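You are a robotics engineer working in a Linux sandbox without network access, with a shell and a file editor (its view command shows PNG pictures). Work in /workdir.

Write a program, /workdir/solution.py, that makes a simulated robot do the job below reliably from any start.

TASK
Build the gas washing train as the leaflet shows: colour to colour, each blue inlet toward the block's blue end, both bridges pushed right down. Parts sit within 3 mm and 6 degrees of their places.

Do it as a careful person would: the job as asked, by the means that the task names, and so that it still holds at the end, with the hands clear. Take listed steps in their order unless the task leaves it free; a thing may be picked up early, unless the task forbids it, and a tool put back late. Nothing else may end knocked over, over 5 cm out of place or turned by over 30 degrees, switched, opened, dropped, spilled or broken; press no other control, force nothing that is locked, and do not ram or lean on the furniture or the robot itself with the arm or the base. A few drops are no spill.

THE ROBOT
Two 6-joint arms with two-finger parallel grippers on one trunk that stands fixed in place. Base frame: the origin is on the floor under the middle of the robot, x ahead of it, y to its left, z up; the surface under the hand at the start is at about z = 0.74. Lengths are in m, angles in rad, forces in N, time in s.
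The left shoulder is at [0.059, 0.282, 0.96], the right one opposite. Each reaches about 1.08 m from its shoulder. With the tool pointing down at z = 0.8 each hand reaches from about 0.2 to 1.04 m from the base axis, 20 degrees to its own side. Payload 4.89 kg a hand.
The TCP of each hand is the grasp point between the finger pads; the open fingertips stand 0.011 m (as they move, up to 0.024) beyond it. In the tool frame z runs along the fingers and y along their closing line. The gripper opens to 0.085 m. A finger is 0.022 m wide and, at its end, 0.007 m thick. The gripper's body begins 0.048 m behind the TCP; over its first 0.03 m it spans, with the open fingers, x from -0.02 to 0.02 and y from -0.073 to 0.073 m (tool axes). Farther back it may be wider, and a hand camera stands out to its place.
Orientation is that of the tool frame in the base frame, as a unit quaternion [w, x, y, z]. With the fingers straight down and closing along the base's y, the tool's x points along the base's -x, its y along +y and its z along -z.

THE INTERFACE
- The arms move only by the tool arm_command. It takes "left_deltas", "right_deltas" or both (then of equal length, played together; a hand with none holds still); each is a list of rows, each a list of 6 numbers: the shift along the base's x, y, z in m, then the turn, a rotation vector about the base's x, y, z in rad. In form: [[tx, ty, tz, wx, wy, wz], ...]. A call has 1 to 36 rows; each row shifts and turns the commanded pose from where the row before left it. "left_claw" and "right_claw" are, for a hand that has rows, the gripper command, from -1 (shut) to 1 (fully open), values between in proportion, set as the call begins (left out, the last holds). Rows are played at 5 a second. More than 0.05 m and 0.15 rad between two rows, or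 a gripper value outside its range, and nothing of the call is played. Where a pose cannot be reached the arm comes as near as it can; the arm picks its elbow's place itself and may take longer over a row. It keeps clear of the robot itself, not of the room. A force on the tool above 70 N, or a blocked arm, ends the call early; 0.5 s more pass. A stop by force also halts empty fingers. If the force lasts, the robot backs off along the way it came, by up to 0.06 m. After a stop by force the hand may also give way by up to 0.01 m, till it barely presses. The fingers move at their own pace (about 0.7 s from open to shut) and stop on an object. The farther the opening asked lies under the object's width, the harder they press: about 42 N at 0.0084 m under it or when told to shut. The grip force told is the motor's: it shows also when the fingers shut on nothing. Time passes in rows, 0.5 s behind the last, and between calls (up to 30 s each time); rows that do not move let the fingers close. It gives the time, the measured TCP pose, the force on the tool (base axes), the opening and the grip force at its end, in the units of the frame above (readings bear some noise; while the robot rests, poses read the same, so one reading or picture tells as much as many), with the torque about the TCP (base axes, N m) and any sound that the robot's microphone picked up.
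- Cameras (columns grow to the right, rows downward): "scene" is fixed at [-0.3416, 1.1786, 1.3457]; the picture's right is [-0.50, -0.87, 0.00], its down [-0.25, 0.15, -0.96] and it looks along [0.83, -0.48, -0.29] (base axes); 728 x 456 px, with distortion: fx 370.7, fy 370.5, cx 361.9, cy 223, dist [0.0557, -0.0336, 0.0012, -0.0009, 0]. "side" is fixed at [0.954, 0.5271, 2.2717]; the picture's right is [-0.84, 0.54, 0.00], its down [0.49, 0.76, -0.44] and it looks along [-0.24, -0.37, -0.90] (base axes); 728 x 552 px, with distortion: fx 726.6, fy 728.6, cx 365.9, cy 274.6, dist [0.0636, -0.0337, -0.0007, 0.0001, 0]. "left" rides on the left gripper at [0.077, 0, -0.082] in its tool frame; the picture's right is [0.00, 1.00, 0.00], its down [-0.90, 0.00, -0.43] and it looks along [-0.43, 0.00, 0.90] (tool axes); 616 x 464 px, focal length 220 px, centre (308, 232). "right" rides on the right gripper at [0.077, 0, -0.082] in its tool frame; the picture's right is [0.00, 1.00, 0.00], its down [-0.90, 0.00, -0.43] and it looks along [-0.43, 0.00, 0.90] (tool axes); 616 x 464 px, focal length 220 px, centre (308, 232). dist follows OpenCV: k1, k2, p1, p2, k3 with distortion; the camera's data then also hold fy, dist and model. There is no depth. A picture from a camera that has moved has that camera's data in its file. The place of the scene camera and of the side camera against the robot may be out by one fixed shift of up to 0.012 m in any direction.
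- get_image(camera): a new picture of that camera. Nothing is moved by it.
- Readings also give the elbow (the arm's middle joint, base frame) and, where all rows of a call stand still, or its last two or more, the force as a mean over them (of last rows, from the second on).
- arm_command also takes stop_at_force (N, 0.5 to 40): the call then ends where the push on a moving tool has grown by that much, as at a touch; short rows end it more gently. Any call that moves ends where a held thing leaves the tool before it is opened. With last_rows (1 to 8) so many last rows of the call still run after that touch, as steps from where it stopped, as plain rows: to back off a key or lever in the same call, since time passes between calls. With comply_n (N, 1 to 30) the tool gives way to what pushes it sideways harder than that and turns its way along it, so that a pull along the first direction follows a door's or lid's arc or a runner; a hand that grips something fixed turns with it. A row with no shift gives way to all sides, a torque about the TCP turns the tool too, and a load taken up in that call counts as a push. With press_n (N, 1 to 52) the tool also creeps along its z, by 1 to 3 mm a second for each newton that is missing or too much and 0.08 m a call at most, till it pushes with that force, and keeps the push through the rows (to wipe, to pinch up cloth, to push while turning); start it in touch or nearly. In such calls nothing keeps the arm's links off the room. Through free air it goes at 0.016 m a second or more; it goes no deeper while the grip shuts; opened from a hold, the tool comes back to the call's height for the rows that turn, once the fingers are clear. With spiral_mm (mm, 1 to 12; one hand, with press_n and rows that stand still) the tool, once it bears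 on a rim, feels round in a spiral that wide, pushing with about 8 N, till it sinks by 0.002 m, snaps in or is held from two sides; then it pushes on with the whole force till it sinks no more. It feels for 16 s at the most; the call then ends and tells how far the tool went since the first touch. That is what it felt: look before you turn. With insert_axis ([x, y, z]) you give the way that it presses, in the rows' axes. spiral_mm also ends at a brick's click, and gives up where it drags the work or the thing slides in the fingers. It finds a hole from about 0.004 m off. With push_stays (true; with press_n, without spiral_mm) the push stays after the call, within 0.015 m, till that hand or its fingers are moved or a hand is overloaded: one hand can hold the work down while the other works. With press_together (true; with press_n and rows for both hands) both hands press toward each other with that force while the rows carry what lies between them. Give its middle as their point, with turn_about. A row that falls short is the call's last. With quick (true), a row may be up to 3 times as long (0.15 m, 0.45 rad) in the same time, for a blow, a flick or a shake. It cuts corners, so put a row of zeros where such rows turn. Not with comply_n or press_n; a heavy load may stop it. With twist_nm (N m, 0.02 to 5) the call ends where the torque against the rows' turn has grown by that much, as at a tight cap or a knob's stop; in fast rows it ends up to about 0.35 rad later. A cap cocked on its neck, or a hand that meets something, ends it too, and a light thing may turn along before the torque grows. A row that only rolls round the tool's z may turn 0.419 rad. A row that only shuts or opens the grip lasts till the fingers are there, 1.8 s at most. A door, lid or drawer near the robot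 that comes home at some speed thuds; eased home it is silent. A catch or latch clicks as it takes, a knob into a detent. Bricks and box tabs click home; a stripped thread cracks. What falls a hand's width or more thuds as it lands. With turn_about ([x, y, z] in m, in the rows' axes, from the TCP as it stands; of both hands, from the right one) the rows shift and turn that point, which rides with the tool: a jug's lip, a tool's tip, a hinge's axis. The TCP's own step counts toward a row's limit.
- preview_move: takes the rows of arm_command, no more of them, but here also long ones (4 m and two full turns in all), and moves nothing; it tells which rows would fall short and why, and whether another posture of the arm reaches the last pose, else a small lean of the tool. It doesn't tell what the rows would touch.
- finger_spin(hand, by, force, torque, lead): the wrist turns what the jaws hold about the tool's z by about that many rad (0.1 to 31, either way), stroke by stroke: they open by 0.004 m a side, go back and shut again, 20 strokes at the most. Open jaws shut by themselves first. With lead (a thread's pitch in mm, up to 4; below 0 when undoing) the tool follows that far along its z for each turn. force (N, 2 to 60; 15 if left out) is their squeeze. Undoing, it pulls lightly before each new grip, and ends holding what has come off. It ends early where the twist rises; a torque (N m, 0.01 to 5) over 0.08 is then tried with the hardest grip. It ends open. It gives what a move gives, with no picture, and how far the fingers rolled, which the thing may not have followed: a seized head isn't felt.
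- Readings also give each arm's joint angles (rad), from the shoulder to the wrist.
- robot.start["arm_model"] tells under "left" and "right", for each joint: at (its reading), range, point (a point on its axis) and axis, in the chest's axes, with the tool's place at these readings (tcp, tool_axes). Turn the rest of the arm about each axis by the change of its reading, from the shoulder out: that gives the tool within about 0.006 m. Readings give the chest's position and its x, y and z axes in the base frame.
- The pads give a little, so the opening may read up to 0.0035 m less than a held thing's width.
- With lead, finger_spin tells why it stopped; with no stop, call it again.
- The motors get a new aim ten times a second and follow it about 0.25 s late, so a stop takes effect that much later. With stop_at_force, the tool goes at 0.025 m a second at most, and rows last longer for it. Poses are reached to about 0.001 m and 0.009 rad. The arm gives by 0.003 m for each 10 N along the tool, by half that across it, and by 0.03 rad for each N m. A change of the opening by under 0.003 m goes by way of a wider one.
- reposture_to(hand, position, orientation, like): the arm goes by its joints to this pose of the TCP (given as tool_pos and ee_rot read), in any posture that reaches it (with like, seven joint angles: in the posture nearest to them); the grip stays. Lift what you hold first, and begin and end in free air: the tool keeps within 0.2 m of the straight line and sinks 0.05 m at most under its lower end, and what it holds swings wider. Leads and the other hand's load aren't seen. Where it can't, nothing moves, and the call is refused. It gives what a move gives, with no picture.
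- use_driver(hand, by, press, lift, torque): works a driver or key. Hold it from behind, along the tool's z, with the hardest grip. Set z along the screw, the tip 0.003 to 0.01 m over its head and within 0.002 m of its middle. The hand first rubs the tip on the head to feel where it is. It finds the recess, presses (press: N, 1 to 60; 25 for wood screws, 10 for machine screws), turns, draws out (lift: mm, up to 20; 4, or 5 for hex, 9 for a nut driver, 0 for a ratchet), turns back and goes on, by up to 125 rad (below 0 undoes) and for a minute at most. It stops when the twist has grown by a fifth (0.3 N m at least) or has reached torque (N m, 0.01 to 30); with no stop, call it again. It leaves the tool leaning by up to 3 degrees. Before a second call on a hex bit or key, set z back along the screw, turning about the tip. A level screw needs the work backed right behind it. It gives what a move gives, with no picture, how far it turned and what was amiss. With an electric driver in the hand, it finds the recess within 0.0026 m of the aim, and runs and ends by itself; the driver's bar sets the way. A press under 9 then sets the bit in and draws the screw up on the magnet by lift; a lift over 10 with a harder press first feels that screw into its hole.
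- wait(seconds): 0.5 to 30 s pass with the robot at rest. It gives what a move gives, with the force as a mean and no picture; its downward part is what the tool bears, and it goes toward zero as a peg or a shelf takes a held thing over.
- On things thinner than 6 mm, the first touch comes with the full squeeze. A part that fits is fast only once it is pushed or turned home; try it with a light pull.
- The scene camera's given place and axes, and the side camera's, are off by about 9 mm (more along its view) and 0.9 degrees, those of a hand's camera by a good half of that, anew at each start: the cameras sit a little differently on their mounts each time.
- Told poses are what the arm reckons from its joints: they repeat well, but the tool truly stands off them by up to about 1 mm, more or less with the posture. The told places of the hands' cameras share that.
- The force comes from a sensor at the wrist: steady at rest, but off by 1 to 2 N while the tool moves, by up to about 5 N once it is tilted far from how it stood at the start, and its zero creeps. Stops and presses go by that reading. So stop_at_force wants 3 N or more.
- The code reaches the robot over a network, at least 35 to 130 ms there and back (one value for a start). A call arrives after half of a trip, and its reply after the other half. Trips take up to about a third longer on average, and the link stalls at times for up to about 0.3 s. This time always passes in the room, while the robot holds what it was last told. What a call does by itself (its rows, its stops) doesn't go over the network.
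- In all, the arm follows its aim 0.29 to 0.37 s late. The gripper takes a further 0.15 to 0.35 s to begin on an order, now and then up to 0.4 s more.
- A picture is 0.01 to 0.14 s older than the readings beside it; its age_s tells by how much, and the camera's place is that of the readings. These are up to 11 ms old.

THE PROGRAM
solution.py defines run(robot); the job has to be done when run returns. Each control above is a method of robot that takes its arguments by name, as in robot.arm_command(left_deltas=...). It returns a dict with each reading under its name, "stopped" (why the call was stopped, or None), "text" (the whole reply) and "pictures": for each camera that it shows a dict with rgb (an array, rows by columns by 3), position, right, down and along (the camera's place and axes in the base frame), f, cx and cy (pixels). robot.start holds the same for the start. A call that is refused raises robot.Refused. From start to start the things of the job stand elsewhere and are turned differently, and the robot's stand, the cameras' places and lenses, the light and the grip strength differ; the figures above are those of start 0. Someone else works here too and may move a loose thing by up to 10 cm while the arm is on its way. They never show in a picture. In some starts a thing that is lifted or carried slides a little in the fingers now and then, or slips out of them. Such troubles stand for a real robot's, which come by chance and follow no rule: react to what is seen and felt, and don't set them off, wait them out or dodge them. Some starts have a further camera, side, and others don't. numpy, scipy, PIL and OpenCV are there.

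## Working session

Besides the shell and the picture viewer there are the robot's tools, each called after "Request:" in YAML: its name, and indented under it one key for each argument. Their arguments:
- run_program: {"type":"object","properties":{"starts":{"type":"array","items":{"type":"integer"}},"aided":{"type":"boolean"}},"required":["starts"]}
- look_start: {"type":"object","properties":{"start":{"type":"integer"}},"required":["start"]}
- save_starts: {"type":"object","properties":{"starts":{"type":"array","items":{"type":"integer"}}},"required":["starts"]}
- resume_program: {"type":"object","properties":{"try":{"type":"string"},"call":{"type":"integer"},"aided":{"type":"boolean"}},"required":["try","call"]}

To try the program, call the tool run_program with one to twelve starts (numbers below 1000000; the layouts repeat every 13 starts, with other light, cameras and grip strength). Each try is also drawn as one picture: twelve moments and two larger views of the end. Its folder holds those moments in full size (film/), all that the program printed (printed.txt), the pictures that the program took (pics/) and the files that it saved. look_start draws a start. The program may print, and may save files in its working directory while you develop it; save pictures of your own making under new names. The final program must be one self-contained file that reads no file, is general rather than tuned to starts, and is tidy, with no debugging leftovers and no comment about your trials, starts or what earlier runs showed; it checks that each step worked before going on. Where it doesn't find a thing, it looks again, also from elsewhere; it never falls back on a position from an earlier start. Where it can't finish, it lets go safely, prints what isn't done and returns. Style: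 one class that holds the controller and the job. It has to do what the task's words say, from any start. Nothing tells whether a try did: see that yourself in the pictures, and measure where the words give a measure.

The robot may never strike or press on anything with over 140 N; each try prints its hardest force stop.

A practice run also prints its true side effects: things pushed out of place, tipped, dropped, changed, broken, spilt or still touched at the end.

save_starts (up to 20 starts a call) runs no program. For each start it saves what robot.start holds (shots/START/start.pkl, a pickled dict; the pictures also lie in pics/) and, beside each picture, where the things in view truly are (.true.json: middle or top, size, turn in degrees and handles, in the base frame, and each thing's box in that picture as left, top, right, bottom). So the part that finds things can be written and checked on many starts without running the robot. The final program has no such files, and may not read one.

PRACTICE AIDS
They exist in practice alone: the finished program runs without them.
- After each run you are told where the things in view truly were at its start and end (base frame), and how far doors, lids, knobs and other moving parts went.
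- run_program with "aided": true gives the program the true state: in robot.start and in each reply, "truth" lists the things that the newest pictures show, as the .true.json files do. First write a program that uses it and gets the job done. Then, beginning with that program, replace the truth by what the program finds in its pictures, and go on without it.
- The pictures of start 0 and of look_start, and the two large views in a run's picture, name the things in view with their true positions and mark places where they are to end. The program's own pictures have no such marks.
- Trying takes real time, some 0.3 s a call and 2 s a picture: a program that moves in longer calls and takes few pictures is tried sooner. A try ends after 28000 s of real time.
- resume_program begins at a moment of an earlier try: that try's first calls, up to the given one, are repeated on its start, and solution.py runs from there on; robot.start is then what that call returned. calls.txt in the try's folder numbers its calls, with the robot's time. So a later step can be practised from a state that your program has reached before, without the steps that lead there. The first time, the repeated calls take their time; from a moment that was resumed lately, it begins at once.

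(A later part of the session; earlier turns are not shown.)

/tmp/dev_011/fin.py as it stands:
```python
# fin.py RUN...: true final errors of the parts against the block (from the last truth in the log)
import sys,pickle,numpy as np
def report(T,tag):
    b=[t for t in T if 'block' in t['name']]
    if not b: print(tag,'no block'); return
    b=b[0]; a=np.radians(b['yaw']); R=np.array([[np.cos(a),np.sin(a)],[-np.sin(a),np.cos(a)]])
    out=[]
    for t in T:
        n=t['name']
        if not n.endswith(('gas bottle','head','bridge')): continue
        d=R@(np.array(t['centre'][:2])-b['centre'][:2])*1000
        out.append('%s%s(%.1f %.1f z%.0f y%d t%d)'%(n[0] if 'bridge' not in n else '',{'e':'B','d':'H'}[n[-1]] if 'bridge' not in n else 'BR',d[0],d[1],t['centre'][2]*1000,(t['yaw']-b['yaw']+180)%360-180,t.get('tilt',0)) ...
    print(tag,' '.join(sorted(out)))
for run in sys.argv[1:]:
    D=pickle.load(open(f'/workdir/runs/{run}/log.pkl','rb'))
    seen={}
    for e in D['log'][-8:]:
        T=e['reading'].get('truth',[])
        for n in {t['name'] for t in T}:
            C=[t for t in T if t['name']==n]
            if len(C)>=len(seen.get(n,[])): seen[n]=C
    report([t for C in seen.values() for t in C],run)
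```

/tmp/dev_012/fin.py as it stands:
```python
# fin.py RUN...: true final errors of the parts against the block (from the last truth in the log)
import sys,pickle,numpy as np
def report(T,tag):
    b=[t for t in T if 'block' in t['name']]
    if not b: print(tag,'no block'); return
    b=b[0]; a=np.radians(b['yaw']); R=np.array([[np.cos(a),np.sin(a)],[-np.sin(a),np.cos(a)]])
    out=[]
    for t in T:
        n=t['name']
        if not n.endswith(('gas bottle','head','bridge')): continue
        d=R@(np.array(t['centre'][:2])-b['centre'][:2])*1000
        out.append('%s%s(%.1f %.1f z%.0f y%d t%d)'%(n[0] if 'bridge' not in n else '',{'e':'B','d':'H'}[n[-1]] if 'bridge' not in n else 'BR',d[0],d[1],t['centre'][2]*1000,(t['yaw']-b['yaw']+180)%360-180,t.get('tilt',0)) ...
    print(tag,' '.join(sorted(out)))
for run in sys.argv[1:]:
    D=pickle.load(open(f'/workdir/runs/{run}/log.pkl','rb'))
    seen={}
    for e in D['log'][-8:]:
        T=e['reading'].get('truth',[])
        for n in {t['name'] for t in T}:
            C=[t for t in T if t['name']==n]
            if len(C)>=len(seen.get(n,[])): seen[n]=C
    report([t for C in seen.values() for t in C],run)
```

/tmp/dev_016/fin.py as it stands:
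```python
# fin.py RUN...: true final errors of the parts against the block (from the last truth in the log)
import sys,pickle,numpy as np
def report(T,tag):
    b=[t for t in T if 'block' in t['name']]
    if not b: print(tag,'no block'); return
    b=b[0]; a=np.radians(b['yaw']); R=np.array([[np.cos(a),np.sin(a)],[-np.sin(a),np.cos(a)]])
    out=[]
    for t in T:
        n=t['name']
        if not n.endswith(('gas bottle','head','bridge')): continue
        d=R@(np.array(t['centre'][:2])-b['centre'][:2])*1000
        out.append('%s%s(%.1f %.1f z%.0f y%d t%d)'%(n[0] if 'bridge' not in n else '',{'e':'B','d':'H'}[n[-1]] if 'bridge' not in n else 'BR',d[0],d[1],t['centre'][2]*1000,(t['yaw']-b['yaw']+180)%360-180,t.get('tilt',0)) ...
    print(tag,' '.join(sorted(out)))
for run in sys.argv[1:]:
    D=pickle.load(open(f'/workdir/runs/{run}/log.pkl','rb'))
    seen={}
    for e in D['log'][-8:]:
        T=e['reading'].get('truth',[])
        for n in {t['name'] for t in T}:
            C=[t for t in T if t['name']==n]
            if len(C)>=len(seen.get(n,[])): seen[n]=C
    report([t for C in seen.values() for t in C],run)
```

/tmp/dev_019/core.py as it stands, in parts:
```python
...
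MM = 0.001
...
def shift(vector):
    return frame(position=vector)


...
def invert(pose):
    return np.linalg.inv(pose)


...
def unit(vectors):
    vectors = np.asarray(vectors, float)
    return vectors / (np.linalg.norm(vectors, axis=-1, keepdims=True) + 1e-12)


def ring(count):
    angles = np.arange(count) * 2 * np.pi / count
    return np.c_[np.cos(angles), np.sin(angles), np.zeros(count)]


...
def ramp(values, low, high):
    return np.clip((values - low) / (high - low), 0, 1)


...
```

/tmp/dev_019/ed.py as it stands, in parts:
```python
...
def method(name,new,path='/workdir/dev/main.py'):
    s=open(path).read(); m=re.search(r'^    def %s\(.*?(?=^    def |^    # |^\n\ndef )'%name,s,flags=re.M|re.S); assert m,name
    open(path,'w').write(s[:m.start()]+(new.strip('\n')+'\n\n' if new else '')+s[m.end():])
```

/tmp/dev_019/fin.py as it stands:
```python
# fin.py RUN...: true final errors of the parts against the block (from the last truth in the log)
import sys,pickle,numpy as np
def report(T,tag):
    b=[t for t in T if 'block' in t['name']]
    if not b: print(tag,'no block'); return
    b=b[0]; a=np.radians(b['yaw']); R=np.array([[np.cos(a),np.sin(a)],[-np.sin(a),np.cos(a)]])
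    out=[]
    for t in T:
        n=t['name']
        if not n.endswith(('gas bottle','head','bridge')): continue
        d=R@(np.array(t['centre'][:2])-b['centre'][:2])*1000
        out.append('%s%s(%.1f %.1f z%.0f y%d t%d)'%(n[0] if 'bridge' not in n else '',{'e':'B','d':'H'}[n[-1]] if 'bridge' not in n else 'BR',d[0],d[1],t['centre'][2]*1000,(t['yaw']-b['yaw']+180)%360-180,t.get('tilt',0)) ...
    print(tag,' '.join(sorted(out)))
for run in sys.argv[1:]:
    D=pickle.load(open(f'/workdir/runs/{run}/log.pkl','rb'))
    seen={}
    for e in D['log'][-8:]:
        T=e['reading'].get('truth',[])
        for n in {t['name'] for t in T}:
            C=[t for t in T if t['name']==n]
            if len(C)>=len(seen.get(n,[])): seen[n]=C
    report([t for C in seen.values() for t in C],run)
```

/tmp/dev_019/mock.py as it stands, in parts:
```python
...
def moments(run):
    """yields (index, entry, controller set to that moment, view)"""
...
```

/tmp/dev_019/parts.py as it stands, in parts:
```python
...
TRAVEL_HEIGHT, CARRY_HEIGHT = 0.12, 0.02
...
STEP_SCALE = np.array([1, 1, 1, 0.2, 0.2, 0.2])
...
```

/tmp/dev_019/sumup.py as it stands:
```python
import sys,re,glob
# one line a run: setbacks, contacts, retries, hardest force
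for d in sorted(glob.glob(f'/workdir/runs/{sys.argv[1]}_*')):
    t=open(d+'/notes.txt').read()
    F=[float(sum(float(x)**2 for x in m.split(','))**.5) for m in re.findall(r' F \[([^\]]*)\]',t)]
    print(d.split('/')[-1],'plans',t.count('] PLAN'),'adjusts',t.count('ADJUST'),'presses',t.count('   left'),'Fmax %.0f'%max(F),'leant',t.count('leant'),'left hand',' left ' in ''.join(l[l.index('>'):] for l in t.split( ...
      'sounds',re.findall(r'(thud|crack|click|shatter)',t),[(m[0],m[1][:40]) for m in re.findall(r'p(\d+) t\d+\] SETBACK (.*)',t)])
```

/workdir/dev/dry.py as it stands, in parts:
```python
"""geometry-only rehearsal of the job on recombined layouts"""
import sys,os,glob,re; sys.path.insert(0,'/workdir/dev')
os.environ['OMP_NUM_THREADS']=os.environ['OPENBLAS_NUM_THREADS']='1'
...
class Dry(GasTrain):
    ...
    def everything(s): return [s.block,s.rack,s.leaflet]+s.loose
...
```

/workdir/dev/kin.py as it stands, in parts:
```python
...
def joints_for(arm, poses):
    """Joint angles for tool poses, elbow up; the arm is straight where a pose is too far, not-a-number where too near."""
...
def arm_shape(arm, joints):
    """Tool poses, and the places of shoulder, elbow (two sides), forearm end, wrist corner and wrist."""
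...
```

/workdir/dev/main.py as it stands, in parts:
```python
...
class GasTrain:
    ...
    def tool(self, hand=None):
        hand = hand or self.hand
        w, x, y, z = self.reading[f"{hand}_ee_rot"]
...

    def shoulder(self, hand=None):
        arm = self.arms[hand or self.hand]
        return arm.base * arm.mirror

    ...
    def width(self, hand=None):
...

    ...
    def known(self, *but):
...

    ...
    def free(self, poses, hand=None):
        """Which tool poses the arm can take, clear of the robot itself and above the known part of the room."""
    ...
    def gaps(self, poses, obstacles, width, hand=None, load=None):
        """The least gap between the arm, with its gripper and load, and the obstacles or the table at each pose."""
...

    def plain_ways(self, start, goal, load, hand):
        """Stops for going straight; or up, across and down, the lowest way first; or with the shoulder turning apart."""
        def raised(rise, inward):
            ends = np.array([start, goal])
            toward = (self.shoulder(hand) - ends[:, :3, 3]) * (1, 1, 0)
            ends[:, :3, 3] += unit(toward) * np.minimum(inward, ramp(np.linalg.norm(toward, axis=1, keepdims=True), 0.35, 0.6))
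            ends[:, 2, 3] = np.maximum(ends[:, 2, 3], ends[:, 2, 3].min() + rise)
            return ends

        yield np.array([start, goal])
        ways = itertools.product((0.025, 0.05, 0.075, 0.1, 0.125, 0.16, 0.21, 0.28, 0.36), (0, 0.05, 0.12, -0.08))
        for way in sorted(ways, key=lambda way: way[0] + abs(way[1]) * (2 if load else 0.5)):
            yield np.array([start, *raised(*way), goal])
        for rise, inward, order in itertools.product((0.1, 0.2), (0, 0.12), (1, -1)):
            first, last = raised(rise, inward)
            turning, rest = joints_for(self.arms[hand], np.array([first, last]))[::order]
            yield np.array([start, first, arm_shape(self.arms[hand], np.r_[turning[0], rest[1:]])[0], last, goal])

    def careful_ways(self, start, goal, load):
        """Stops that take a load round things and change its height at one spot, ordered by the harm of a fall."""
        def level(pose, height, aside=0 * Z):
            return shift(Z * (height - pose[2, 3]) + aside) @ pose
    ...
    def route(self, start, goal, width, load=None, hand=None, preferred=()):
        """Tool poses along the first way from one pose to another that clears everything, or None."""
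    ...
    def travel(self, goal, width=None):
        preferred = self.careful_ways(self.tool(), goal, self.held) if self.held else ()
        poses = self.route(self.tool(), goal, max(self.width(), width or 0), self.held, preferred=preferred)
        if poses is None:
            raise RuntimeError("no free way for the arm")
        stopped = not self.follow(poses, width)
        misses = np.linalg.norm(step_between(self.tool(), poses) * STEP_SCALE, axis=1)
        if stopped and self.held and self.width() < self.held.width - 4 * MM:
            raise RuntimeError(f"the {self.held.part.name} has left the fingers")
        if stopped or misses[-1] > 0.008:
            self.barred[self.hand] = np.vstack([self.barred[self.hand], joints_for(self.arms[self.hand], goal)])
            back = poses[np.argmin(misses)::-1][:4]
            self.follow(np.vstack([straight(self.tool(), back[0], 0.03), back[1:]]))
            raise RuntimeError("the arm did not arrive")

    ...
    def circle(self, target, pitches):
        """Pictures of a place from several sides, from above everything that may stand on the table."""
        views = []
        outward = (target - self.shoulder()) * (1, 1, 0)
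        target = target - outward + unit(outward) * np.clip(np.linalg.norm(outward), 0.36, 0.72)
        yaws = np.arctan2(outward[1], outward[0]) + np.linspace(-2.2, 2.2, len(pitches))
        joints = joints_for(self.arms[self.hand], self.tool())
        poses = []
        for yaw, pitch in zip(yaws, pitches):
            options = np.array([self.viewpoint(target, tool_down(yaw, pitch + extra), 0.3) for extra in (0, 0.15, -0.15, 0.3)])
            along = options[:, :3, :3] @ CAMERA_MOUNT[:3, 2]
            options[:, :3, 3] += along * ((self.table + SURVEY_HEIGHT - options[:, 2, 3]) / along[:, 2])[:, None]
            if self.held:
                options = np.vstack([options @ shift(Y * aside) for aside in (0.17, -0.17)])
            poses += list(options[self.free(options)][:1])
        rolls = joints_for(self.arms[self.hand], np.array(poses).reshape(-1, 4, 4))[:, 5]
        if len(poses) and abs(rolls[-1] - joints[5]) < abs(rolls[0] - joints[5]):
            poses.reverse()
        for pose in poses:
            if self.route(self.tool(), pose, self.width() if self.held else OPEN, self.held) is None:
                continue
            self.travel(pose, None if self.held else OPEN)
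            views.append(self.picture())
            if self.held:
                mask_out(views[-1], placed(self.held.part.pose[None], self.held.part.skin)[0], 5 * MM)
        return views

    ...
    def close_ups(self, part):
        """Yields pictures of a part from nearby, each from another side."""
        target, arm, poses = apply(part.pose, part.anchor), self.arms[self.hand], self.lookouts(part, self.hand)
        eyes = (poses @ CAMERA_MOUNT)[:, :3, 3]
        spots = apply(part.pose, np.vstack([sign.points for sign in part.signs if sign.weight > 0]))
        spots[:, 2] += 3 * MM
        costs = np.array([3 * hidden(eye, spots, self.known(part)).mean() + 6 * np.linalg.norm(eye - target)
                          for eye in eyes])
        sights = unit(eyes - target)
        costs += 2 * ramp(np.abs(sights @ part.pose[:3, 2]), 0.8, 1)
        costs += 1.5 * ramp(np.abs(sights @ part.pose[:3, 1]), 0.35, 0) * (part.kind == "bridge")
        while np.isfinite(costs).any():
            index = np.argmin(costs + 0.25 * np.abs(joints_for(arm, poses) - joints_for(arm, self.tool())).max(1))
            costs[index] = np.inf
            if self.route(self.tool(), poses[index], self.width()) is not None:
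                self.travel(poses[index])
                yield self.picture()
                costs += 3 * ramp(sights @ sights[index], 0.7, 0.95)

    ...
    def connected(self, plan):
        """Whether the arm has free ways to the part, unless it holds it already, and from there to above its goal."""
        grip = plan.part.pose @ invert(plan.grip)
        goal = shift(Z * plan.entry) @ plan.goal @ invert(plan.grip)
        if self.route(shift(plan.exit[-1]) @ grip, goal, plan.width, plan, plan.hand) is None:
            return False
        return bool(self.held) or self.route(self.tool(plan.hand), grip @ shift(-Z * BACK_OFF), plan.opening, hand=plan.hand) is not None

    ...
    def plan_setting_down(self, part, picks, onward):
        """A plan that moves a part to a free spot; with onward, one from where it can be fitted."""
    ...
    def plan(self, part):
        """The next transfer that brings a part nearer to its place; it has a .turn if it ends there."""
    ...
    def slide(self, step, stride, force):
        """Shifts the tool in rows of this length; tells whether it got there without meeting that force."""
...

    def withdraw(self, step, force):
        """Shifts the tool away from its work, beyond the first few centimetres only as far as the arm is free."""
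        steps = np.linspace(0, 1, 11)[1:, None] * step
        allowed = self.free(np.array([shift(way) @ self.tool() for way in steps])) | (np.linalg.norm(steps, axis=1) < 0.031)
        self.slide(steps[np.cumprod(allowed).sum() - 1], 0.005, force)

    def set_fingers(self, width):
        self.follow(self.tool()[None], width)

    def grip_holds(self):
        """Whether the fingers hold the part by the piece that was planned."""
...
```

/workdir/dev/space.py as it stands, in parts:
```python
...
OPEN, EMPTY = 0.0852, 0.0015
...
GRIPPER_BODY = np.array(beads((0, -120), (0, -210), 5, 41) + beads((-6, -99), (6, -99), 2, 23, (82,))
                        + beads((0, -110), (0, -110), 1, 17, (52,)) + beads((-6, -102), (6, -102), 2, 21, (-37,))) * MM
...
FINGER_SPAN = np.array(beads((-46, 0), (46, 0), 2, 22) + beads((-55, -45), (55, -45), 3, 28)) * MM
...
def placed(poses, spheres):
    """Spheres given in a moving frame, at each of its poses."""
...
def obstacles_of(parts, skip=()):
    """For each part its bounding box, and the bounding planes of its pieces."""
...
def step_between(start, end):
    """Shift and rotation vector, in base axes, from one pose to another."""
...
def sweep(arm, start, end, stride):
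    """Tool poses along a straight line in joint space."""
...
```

```bash
cd /workdir; python3 dev/sumup.py 023; for s in 217 230 224 243; do echo == $s; grep -B4 -A1 SETBACK runs/023_start$s/notes.txt | cut -c1-170; done; python3 dev/fin.py 023_start217 023_start230 023_start243 023_start224 023_start232
```

```text
023_start217 plans 9 adjusts 0 presses 8 Fmax 2 leant 0 left hand True sounds [] [('50', 'there is no room to put the red head dow')]
023_start221 plans 11 adjusts 3 presses 11 Fmax 4 leant 0 left hand False sounds [] []
023_start222 plans 11 adjusts 1 presses 9 Fmax 4 leant 0 left hand False sounds [] []
023_start224 plans 9 adjusts 1 presses 9 Fmax 6 leant 0 left hand False sounds [] [('66', 'there is no room to put the green head d')]
023_start230 plans 10 adjusts 1 presses 12 Fmax 4 leant 0 left hand True sounds [] [('44', 'no free way for the arm'), ('58', 'there is no room to put the red head dow')]
023_start232 plans 9 adjusts 1 presses 11 Fmax 4 leant 0 left hand False sounds [] []
023_start233 plans 9 adjusts 0 presses 8 Fmax 4 leant 0 left hand False sounds [] []
023_start243 plans 9 adjusts 0 presses 8 Fmax 3 leant 0 left hand True sounds [] [('47', 'there is no room to put the red head dow')]
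== 217
[111 p48 t298] measure <red head [872.8  89.7 757.1] yaw 89.9 tilt 89.8 sup 0.91/251>
[114 p49 t304] hover <red head [872.8  90.  756.7] yaw 89.9 tilt 89.8 sup 0.81/119> [-0.   0.3 -0.3 -0.  -0.  -0.1]
[116 p49 t309]   move 1 None [0.8128, 0.088, 0.7762] F [-0.7, 0.0, 1.6] w 0.008  
[118 p50 t312] gauge <red head [889.4 108.4 778. ] yaw 89.5 tilt 90.3 sup 0.85/47> 0.59 0.85 [ -0.4   1.    1.6  -5.2 -15.8   1.2]
[118 p50 t312] SETBACK there is no room to put the red head down
[119 p50 t333]   move 1 None [0.83, 0.1053, 0.7976] F [-1.2, 0.2, 0.0] w 0.0076  
== 230
[84 p34 t206] PLAN <red head [875.3  89.8 756.2] yaw 89.8 tilt 89.9 sup 0.00/0> left None 7.037 lean 0.04447 0.04441
[101 p42 t258] calibrated <block [ 647.2 -123.6  740. ] yaw -90.4 tilt 0.0 sup 0.99/1611> [-4.9 -4.5  8.7 -5.9 -1.8  1.9] 8
[101 p42 t258] bundled [-5.5 -4.7  8.2 -6.5 -0.2  2.9] [0.99, 0.97, 0.87, 0.83, 0.81, 0.87, 0.84, 0.86, 0.94, 0.91]
[105 p44 t268] measure <red head [874.4  89.5 756.6] yaw 89.7 tilt 89.9 sup 0.91/250>
[106 p44 t270] SETBACK no free way for the arm
[115 p48 t291] standing <block [ 647.3 -123.7  740.1] yaw -90.4 tilt 0.0 sup 0.99/774>
--
[133 p56 t393] measure <red head [874.7  89.4 756.8] yaw 89.9 tilt 90.2 sup 0.83/226>
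[137 p57 t404] hover <red head [874.5  89.6 756.6] yaw 89.9 tilt 90.2 sup 0.90/180> [-0.2  0.3 -0.3 -0.1  0.   0.1]
[139 p57 t410]   move 1 None [0.8136, 0.0872, 0.7765] F [-1.4, -0.1, 0.5] w 0.0075  
[141 p58 t413] gauge <red head [839.6  89.4 791.2] yaw 89.7 tilt 90.3 sup 0.88/215> 0.88 0.92 [ -0.2   1.3   0.9 -28.9  -4.3  10.1]
[141 p58 t413] SETBACK there is no room to put the red head down
[142 p58 t438]   move 1 None [0.7788, 0.0874, 0.8112] F [-1.1, -0.1, -0.4] w 0.0075  
== 224
[165 p64 t399] PLAN <green head [705.3 220.3 757. ] yaw 3.6 tilt 84.4 sup 0.00/0> right None 4.389 lean 0.1184 0.1541
[168 p65 t411] hover <green head [705.7 220.2 757. ] yaw 3.6 tilt 84.4 sup 0.85/162> [ 0.4 -0.1 -0.  -0.2 -0.   0. ]
[170 p65 t418]   move 1 None [0.7018, 0.2271, 0.7751] F [-0.6, 0.6, -0.2] w 0.0332  
[172 p66 t420] gauge <green head [704.3 220.4 776.6] yaw 3.8 tilt 84.6 sup 0.72/189> 0.72 0.79 [  0.3  -0.8   0.3  38.2 -26.2   2.2]
[172 p66 t420] SETBACK there is no room to put the green head down
[173 p66 t443]   move 1 None [0.7019, 0.227, 0.794] F [-0.7, 1.2, -1.3] w 0.0332  
== 243
[107 p45 t285] measure <red head [872.   87.8 755. ] yaw 89.5 tilt 90.0 sup 0.88/242>
[110 p46 t293] hover <red head [871.9  87.4 755.5] yaw 89.5 tilt 90.0 sup 0.84/174> [-0.1 -0.4  0.5 -0.1  0.2  0.3]
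[112 p46 t298]   move 1 None [0.8116, 0.0859, 0.7756] F [1.5, 1.1, -1.3] w 0.0077  
[114 p47 t301] gauge <red head [836.8  88.9 791.4] yaw 90.7 tilt 90.5 sup 0.82/209> 0.50 0.82 [  0.6   2.3   1.7  -5.7 -13.3  27.7]
[114 p47 t301] SETBACK there is no room to put the red head down
[115 p47 t324]   move 1 None [0.7769, 0.0856, 0.8103] F [1.8, 0.8, -1.8] w 0.0077  
023_start217 BR(-37.0 1.0 z915 y-2 t0) BR(39.0 -0.0 z915 y-2 t0) gB(78.0 -1.0 z801 y-95 t0) gH(77.0 -1.0 z837 y0 t0) rB(-74.0 2.0 z801 y-67 t0) rH(-75.0 2.0 z857 y-1 t0) yB(2.0 -0.0 z801 y-48 t0) yH(1.0 -0.0 z837 y1 t0)
023_start230 BR(-35.0 2.0 z915 y0 t0) BR(40.0 1.0 z915 y1 t0) gB(79.0 -0.0 z801 y-97 t0) gH(78.0 -0.0 z837 y-3 t0) rB(-74.0 2.0 z801 y-65 t0) rH(-74.0 2.0 z857 y-1 t0) yB(2.0 -0.0 z801 y-49 t0) yH(2.0 1.0 z837 y-3 t0)
023_start243 BR(-36.0 1.0 z915 y0 t0) BR(40.0 -0.0 z915 y-1 t0) gB(78.0 -0.0 z801 y-87 t0) gH(77.0 -0.0 z837 y0 t0) rB(-74.0 2.0 z801 y-74 t0) rH(-74.0 2.0 z857 y-2 t0) yB(2.0 1.0 z801 y-48 t0) yH(1.0 1.0 z837 y1 t0)
023_start224 BR(-35.3 0.1 z915 y-178 t0) BR(39.8 -0.2 z915 y179 t0) gB(76.9 -1.7 z801 y104 t0) gH(76.9 -1.7 z837 y-3 t0) rB(-73.8 -0.2 z801 y58 t0) rH(-73.8 -0.2 z857 y-1 t0) yB(2.2 -0.1 z801 y-134 t0) yH(2.2 -0.1 z837 y-1 t0)
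023_start232 BR(-35.1 -0.6 z915 y3 t0) BR(40.2 1.2 z915 y-1 t0) gB(78.2 -0.5 z801 y27 t0) gH(78.2 0.5 z837 y-2 t0) rB(-73.3 -1.9 z801 y19 t0) rH(-74.3 -1.8 z857 y1 t0) yB(2.0 -0.1 z801 y-145 t0) yH(2.1 0.9 z837 y2 t0)
```

```bash
cd /workdir; cat > dev/t49.py <<'E'
import sys; sys.path.insert(0,'dev')
from mock import *
for a in sys.argv[1:]:
    run,pic=a.split(':'); pic=int(pic)
    for i,e,j in moments(run):
        if i==pic+1: after=e['held']; break
        if i==pic: keep=e
    e=keep; j.reading=j.robot.r=e['reading']; j.hand=e['hand']
    for p,q in zip(j.everything(),e['poses']): p.pose=q
    j.held=Record(**{**e['held'],'part':j.everything()[e['held']['part']]}); j.held.grip=after['grip'] if after else j.held.grip
    j.sides=j.D['sides']; j.note=lambda *a:None
    j.table_points=[q[:3,3] for q in j.D['log'][15]['poses'] if q is not None]
    load=j.held; part=load.part; start=j.tool(); part.pose=start@load.grip; arm=j.arms[j.hand]
    seen=[]
    old=j.connected; j.connected=lambda plan:(seen.append(plan),True)[1]
    pl=j.plan_setting_down(part,[load],False); goal=shift(Z*pl.entry)@pl.goal@invert(pl.grip)
    print(a,'start',start[:3,3]*1000,np.round(joints_for(arm,start),2).tolist(),'goal',goal[:3,3]*1000,np.round(joints_for(arm,goal),2).tolist(),'exit',load.exit,old(pl))
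    obst=obstacles_of(j.known(part))
    for stops in list(j.plain_ways(start,goal,load,j.hand))[::4]:
        J=joints_for(arm,stops); legs=[sweep(arm,a,b,.012) for a,b in zip(J,J[1:])]; poses=np.vstack(legs); f=j.free(poses); g=j.gaps(poses,obst,load.width,load=load)
        print('  ',np.round((stops[1]-start)[:3,3]*1000),''.join('x' if not k else '-' if x<0 else str(min(int(x*500),9)) for k,x in zip(f,g))[:130],'%.1f'%(g[0]*1000))
E
python3 dev/t49.py 023_start224:66 023_start243:47 023_start217:50
```

```text
023_start224:66 start [701.8 227.  794. ] [0.63, 1.19, 0.62, 1.91, 1.52, 2.08] goal [ 756.1 -316.6  817.7] [-0.08, 0.66, 1.61, 2.37, 1.46, 1.89] exit [array([0., 0., 0.])] False
   [  54. -544.   24.] 99875421023799999999999999999999999999999999999999999 19.1
   [  0.   0. 100.] 9xxxxxxxx99999999999999999999999999999999999999999999999999999999999999 19.1
   [  0.   0. 160.] 9xxxxxxxxxxxxx9999999999999999999999999999999999999999999999999999999999999999999 19.1
   [  0.   0. 210.] 9xxxxxxxxxxxxxxxxxxxxxxxxxxxx99999999999999999999999999999999999999999999999999999999999999 19.1
   [ 56.  57. 100.] 9xxxxxxxxxxxxxxxxxxxxx9999999999999999888888889999999999999999999999999999999 19.1
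   [ 56.  57. 125.] 9xxxxxxxxxxxxxxxxxxxxxx99999999999999999999999999999999999999999999999999999999 19.1
   [ 56.  57. 160.] 9xxxxxxxxxxxxxxxxxxxxxxxxx999999999999999999999999999999999999999999999999999999999 19.1
   [ 56.  57. 210.] 9xxxxxxxxxxxxxxxxxxxxxxxxxxxx999999999999999999999999999999999999999999999999999999999999 19.1
   [-84. -85. 210.] 9764310169999999999999999999999999999999999999999999999999999999999999999999999999999999999 19.1
   [-84. -85. 360.] 998776679999999999999999999999999999999999999999999999999999999999999999999999999999999999999999999999999999999999 19.1
   [-84. -85. 100.] 96420-------24799999999999999999999999999999999999999999999999999xxx9999999999999999999999999999999999 19.1
   [-84. -85. 200.] 976431-169999999999999999999999999999999999999999999999999999999999999xxx9999999999999999999999999999999999999999 19.1
023_start243:47 start [776.9  85.6 810.2] [0.05, 0.88, 1.65, 3.12, 0.85, -2.69] goal [ 591.5 -351.8  818.9] [0.76, 1.1, 1.19, 3.16, 1.33, -2.1] exit [array([0., 0., 0.])] False
   [-185. -437.    9.] 1--------------------------------------0588999 3.1
   [  0.   0. 100.] 1----1000441--0--2-0321234589999999999999999999999999999999999999 3.1
   [  0.   0. 160.] 1---00-00479999999999999999999999999999999999999999999999999999999999999999 3.1
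   [  0.   0. 210.] 1---00--037999999999999999999999999999999999999999999999999999999999999999999999999 3.1
   [ 73. -34. 100.] 1-------38999999999877655899999999999999999999999999999999999999999999999 3.1
   [ 73. -34. 125.] 1-------39999999999999999999999999999999999999999999999999999999999999999999 3.1
   [ 73. -34. 160.] 1------049999999999999999999999999999999999999999999999999999999999999999999999999 3.1
   [ 73. -34. 210.] 1------15899999999999999999999999999999999999999999999999999999999999999999999999999999999 3.1
   [-109.   51.  210.] 1---3799999999999999999999999999999999999999999999999999999999999999999999999999999999 3.1
   [-109.   51.  360.] 1---1445699999999999999999999999999999999999999999999999999999999999999999999999999999999999999999999999999999 3.1
   [-109.   51.  100.] 1011469999999999999983-26899999999999999999999999999999999999999999999999999999999999999999999999 3.1
   [-109.   51.  200.] 1---26999999999999999999999999999999999999999999999999999999999999999999999999999999999999999999999999999999999 3.1
023_start217:50 start [830.  105.3 797.6] [0.02, 0.97, 1.49, 3.02, 0.82, 0.42] goal [ 600.6 -375.2  819.2] [0.9, 1.19, 0.99, 3.05, 1.84, 1.48] exit [array([0., 0., 0.])] False
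   [-229. -480.   22.] 840---------------------------------------2599999999 17.3
   [  0.   0. 100.] 87522379999997652-0-------14999999999999999999999999999999999999999999 17.3
   [  0.   0. 160.] 87522379999999999999999999999999999999999999999999999999999999999999999999999999 17.3
   [  0.   0. 210.] 8752247999999999999999999999999999999999999999999999999999999999999999999999999999999999 17.3
   [ 74. -30. 100.] 8631---159999999887776799999999999999999999999999999999999999999999999999999999 17.3
   [ 74. -30. 125.] 8631---028999999999999999999999999999999999999999999999999999999999999999999999999 17.3
   [ 74. -30. 160.] 8632---138999999999999999999999999999999999999999999999999999999999999999999999999999999 17.3
   [ 74. -30. 210.] 8632--02599999999999999999999999999999999999999999999999999999999999999999999999999999999999999 17.3
   [-111.   45.  210.] 8876899999999999999999999999999999999999999999999999999999999999999999999999999999999999999 17.3
   [-111.   45.  360.] 8765679999999999999999999999999999999999999999999999999999999999999999999999999999999999999999999999999999999999999 17.3
   [-111.   45.  100.] 8999999999999999999982-----0699533335766689999999999999999999999999999999999999999999999999999999999999999999999999999999999999999 17.3
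   [-111.   45.  200.] 8876899999999999999999999999999999999999999999999999999999999999999999999999999999999999999999999999999999999999999999999999999999 17.3
```

```bash
cd /workdir; python3 - <<'E'
import sys
sys.path.insert(0,'/workdir/dev'); from ed import *
method('plain_ways','''    def plain_ways(self, start, goal, load, hand):
        """Stops for going straight, then up, across and down, the lowest way first, then by roundabout ways."""
        def raised(rise, inward, aside=0 * Z):
            ends = np.array([shift(aside) @ start, goal])
            toward = (self.shoulder(hand) - ends[:, :3, 3]) * (1, 1, 0)
            room = ramp(np.linalg.norm(toward, axis=1, keepdims=True), 0.35, 0.6)
            ends[:, :3, 3] += unit(toward) * np.minimum(inward, room)
            ends[:, 2, 3] = np.maximum(ends[:, 2, 3], ends[:, 2, 3].min() + rise)
            return ends

        yield np.array([start, goal])
        ways = itertools.product((0.025, 0.05, 0.075, 0.1, 0.125, 0.16, 0.21, 0.28, 0.36), (0, 0.05, 0.12, -0.08))
        for way in sorted(ways, key=lambda way: way[0] + abs(way[1]) * (2 if load else 0.5)):
            yield np.array([start, *raised(*way), goal])
        for rise, inward, order in itertools.product((0.1, 0.2), (0, 0.12), (1, -1)):
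            first, last = raised(rise, inward)
            turning, rest = joints_for(self.arms[hand], np.array([first, last]))[::order]
            yield np.array([start, first, arm_shape(self.arms[hand], np.r_[turning[0], rest[1:]])[0], last, goal])
        for rise, aside in itertools.product((0.12, 0.2), np.vstack([ring(8) * 0.025, ring(8) * 0.08])):
            yield np.array([start, shift(aside) @ start, *raised(rise, 0, aside), goal])
''')
method('route','''    def route(self, start, goal, width, load=None, hand=None, preferred=(), narrow=False):
        """Tool poses along the first way from one pose to another that clears everything well, or None.

        With narrow, the least tight of the other ways will do, taken slowly."""
        def steps(joints, stride):
            legs = [sweep(arm, a, b, stride) for a, b in zip(joints, joints[1:]) if np.abs(a - b).max() > 1e-6]
            return np.vstack([start[None]] + legs)

        hand = hand or self.hand
        arm, obstacles = self.arms[hand], obstacles_of(self.known(load.part if load else None))
        carried = np.vstack([FINGER_SPAN, GRIPPER_BODY, *(placed(load.grip[None], load.part.skin[::5]) if load else [])])
        headroom, stride = (CARRY_HEIGHT, 0.025) if load else (TRAVEL_HEIGHT, 0.036)
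        tight = []
        for stops in itertools.chain(preferred, self.plain_ways(start, goal, load, hand)):
            joints = joints_for(arm, stops)
            if not np.isfinite(joints).all():
                continue
            legs = [sweep(arm, a, b, 0.012) for a, b in zip(joints, joints[1:])]
            poses = np.vstack(legs)
            run = np.r_[0, np.cumsum(np.linalg.norm(step_between(poses[:-1], poses[1:]) * STEP_SCALE, axis=1))]
            bottoms = placed(poses, carried) @ (0, 0, 1, -1) - self.table
            aside = np.min([np.hypot(*(poses - end)[:, :2, 3].T) for end in (start, goal)], axis=0)
            if np.any(bottoms.min(1) < np.minimum(aside - 0.04, headroom)):
                continue
            free = self.free(poses, hand)
            trespass = run[~free].max(initial=0)
            if trespass > (0.03 if free[0] else 0.3):
                continue
            gaps = self.gaps(poses, obstacles, width, hand, load)
            if len(legs) > 1:
                run = np.clip(run, run[len(legs[0]) * 2 // 3], run[-len(legs[-1]) * 2 // 3]) + 0.3 * run
            wanted = np.minimum(gaps[0] + 0.08 * (run - run[0]), gaps[-1] + 0.08 * (run[-1] - run)) - 2 * MM
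            shortfall = np.max(np.minimum(wanted, 0.02) - gaps)
            if shortfall <= 0 and trespass <= 0.03:
                return steps(joints, stride)
            if narrow and np.all(gaps >= np.minimum(wanted, 7 * MM)):
                tight.append((trespass + 5 * shortfall, joints))
        return steps(min(tight, key=lambda way: way[0])[1], 0.012) if tight else None
''')
sub('main','self.held, preferred=preferred)','self.held, preferred=preferred, narrow=True)')
sub('main','''if self.route(self.tool(), pose, self.width() if self.held else OPEN, self.held) is None:''','''if self.route(self.tool(), pose, self.width() if self.held else OPEN, self.held, narrow=True) is None:''')
sub('main','''if self.route(self.tool(), poses[index], self.width()) is not None:''','''if self.route(self.tool(), poses[index], self.width(), narrow=True) is not None:''')
sub('main','''goal, plan.width, plan, plan.hand) is None:''','''goal, plan.width, plan, plan.hand, narrow=bool(self.held)) is None:''')
method('withdraw','''    def withdraw(self, step, force):
        """Shifts the tool away from its work, as far as the arm is free and what it holds meets nothing new."""
        steps = np.linspace(0, 1, 16)[:, None] * step
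        poses = np.array([shift(way) @ self.tool() for way in steps])
        allowed = self.free(poses) | (np.linalg.norm(steps, axis=1) < 0.031)
        if self.held:
            gaps = self.gaps(poses, obstacles_of(self.known(self.held.part)), self.width(), load=self.held)
            allowed &= gaps > (gaps[0] - 8 * MM if gaps[0] < -1 * MM else -1 * MM)
        self.slide(steps[np.cumprod(allowed).sum() - 1], 0.005, force)
''')
E
python3 dev/t49.py 023_start224:66 023_start243:47 023_start217:50 023_start230:58 | grep start | cut -c1-220
```

```text
023_start224:66 start [701.8 227.  794. ] [0.63, 1.19, 0.62, 1.91, 1.52, 2.08] goal [ 756.1 -316.6  817.7] [-0.08, 0.66, 1.61, 2.37, 1.46, 1.89] exit [array([0., 0., 0.])] True
023_start243:47 start [776.9  85.6 810.2] [0.05, 0.88, 1.65, 3.12, 0.85, -2.69] goal [ 591.5 -351.8  818.9] [0.76, 1.1, 1.19, 3.16, 1.33, -2.1] exit [array([0., 0., 0.])] True
023_start217:50 start [830.  105.3 797.6] [0.02, 0.97, 1.49, 3.02, 0.82, 0.42] goal [ 600.6 -375.2  819.2] [0.9, 1.19, 0.99, 3.05, 1.84, 1.48] exit [array([0., 0., 0.])] True
023_start230:58 start [778.8  87.4 811.2] [0.06, 0.88, 1.65, 3.12, 0.87, -2.7] goal [ 635.1 -375.4  819.8] [0.87, 1.23, 0.88, 2.96, 1.83, -1.7] exit [array([0., 0., 0.])] True
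```

```bash
cd /workdir; ls dev; wc -l dev/core.py dev/kin.py dev/parts.py dev/search.py dev/space.py dev/main.py; sed -n 1,60p dev/dry.py
```

```text
__pycache__
build.py
core.py
devrun.py
dry.py
du.py
ed.py
fin.py
final_020.py.txt
kin.py
main.py
mock.py
models0.py
mont.py
n.sh
parts.py
search.py
space.py
sumup.py
t1.py
t10.py
t11.py
t12.py
t13.py
t14.py
t15.py
t16.py
t17.py
t18.py
t19.py
t2.py
t20.py
t21.py
t22.py
t23.py
t24.py
t25.py
t26.py
t27.py
t28.py
t29.py
t3.py
t30.py
t31.py
t32.py
t33.py
t34.py
t35.py
t36.py
t37.py
t38.py
t39.py
t4.py
t40.py
t41.py
t42.py
t43.py
t44.py
t45.py
t46.py
t47.py
t48.py
t49.py
t5.py
t6.py
t7.py
t8.py
t9.py
truth.py
x_drop.py
x_fault.py
x_prev.py
xl.py
   310 dev/core.py
    70 dev/kin.py
   108 dev/parts.py
   204 dev/search.py
   226 dev/space.py
  1037 dev/main.py
  1955 total
"""geometry-only rehearsal of the job on recombined layouts"""
import sys,os,glob,re; sys.path.insert(0,'/workdir/dev')
os.environ['OMP_NUM_THREADS']=os.environ['OPENBLAS_NUM_THREADS']='1'
from mock import *
import main,space
def layouts():
    f='/workdir/v/layouts.pkl'
    if not os.path.exists(f):
        L={}
        for d in sorted(glob.glob('/workdir/runs/01[89]_*')+glob.glob('/workdir/runs/02[12]_*'))[::-1]:
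            l=int(d.split('start')[1])%13
            if l in L or not os.path.exists(d+'/log.pkl'): continue
            D=pickle.load(open(d+'/log.pkl','rb'))
            P=next((e['poses'] for e in D['log'] if e['poses'] and all(p is not None for p in e['poses'])),None)
            if P is None or len(D['sides'])!=3: continue
            st={k:v for k,v in D['start'].items() if k!='pictures'}; st['pictures']={h:None for h in HANDS}
            L[l]=dict(poses=P,sides=D['sides'],start=st)
        pickle.dump(L,open(f,'wb'))
    return pickle.load(open(f,'rb'))
L=layouts()
def table_frame(l):
    s=L[l]['sides']; yaw=np.round(np.arctan2(-s[1,1],-s[1,0])/(np.pi/4))*np.pi/4
    c=np.linalg.solve(s[:2,:2],-s[:2,2]); return upright((*c,0),yaw)
def stub(parts,*a,**k):
    for p in parts: p.support,p.samples=.9,200
main.refine=stub; main.mask_out=lambda *a:None
_h={}
def cached(f):
    def g(part):
        k=(f.__name__,part.name)
        if k not in _h: _h[k]=f(part)
        return _h[k]
    return g
main.handles_of=cached(space.handles_of); main.spare_handles=cached(space.spare_handles)
class Dry(GasTrain):
    def __init__(s,l,poses,seed=0,verbose=False):
        m=Mock.__new__(Mock); m.start=L[l]['start']; m.r=dict(m.start); m.Refused=KeyError; m.get_image=lambda camera:{'pictures':{camera:None}}
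        s.verbose=verbose; s.events=[]; s.setbacks=[]; s.risk=0
        super().__init__(m); s.chance=np.random.default_rng(seed); s.sides=L[l]['sides']
        for p,q in zip(s.everything(),poses): p.pose=q.copy()
    def everything(s): return [s.block,s.rack,s.leaflet]+s.loose
    def note(s,*w):
        if w[0]=='SETBACK': s.setbacks.append(str(w[1]) if isinstance(w[1],RuntimeError) else traceback.format_exc())
        if w[0]=='PLAN': s.events.append('%s%s%s%.1f'%(w[1].name[0]+w[1].kind[:2],'~' if w[3] is None else ':',w[2][0],w[4]))
        if s.verbose and w[0] in('PLAN','DELIVER','SETBACK','ADJUST'): print(*map(fmt,w),flush=True)
    def view_of(s,hand,picture): return Record(told=s.tool(hand)@CAMERA_MOUNT,trim=np.eye(4))
    def width(s,hand=None):
        w=super().width(hand); return max(w,s.held.width) if s.held and hand in(None,s.hand) else w
    def fitted(s,part,guess,views,reaches=None):
        t=moved(part,guess); t.support,t.samples=.9*bool(views),200; return t
    def find_loose(s,parts,*a):
        for p in parts: p.pose=None
    def calibrate(s):
        mid=s.block.pose[:3,3]+Z*.034
        n=len(s.circle(mid,(0.2,-0.15,0.2,-0.15,0.2))+s.circle(mid+unit((s.shoulder()-mid)*(1,1,0))*.18,(0,.1,0)))
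        if n<3: raise RuntimeError('few views')
        s.calibrated.add(s.hand)
    def survey(s):
        if not s.calibrated:
            hand=min(HANDS,key=lambda h:np.linalg.norm(s.shoulder(h)-s.block.pose[:3,3])); s.hand=HANDS[hand=='left']; s.use(hand)
```

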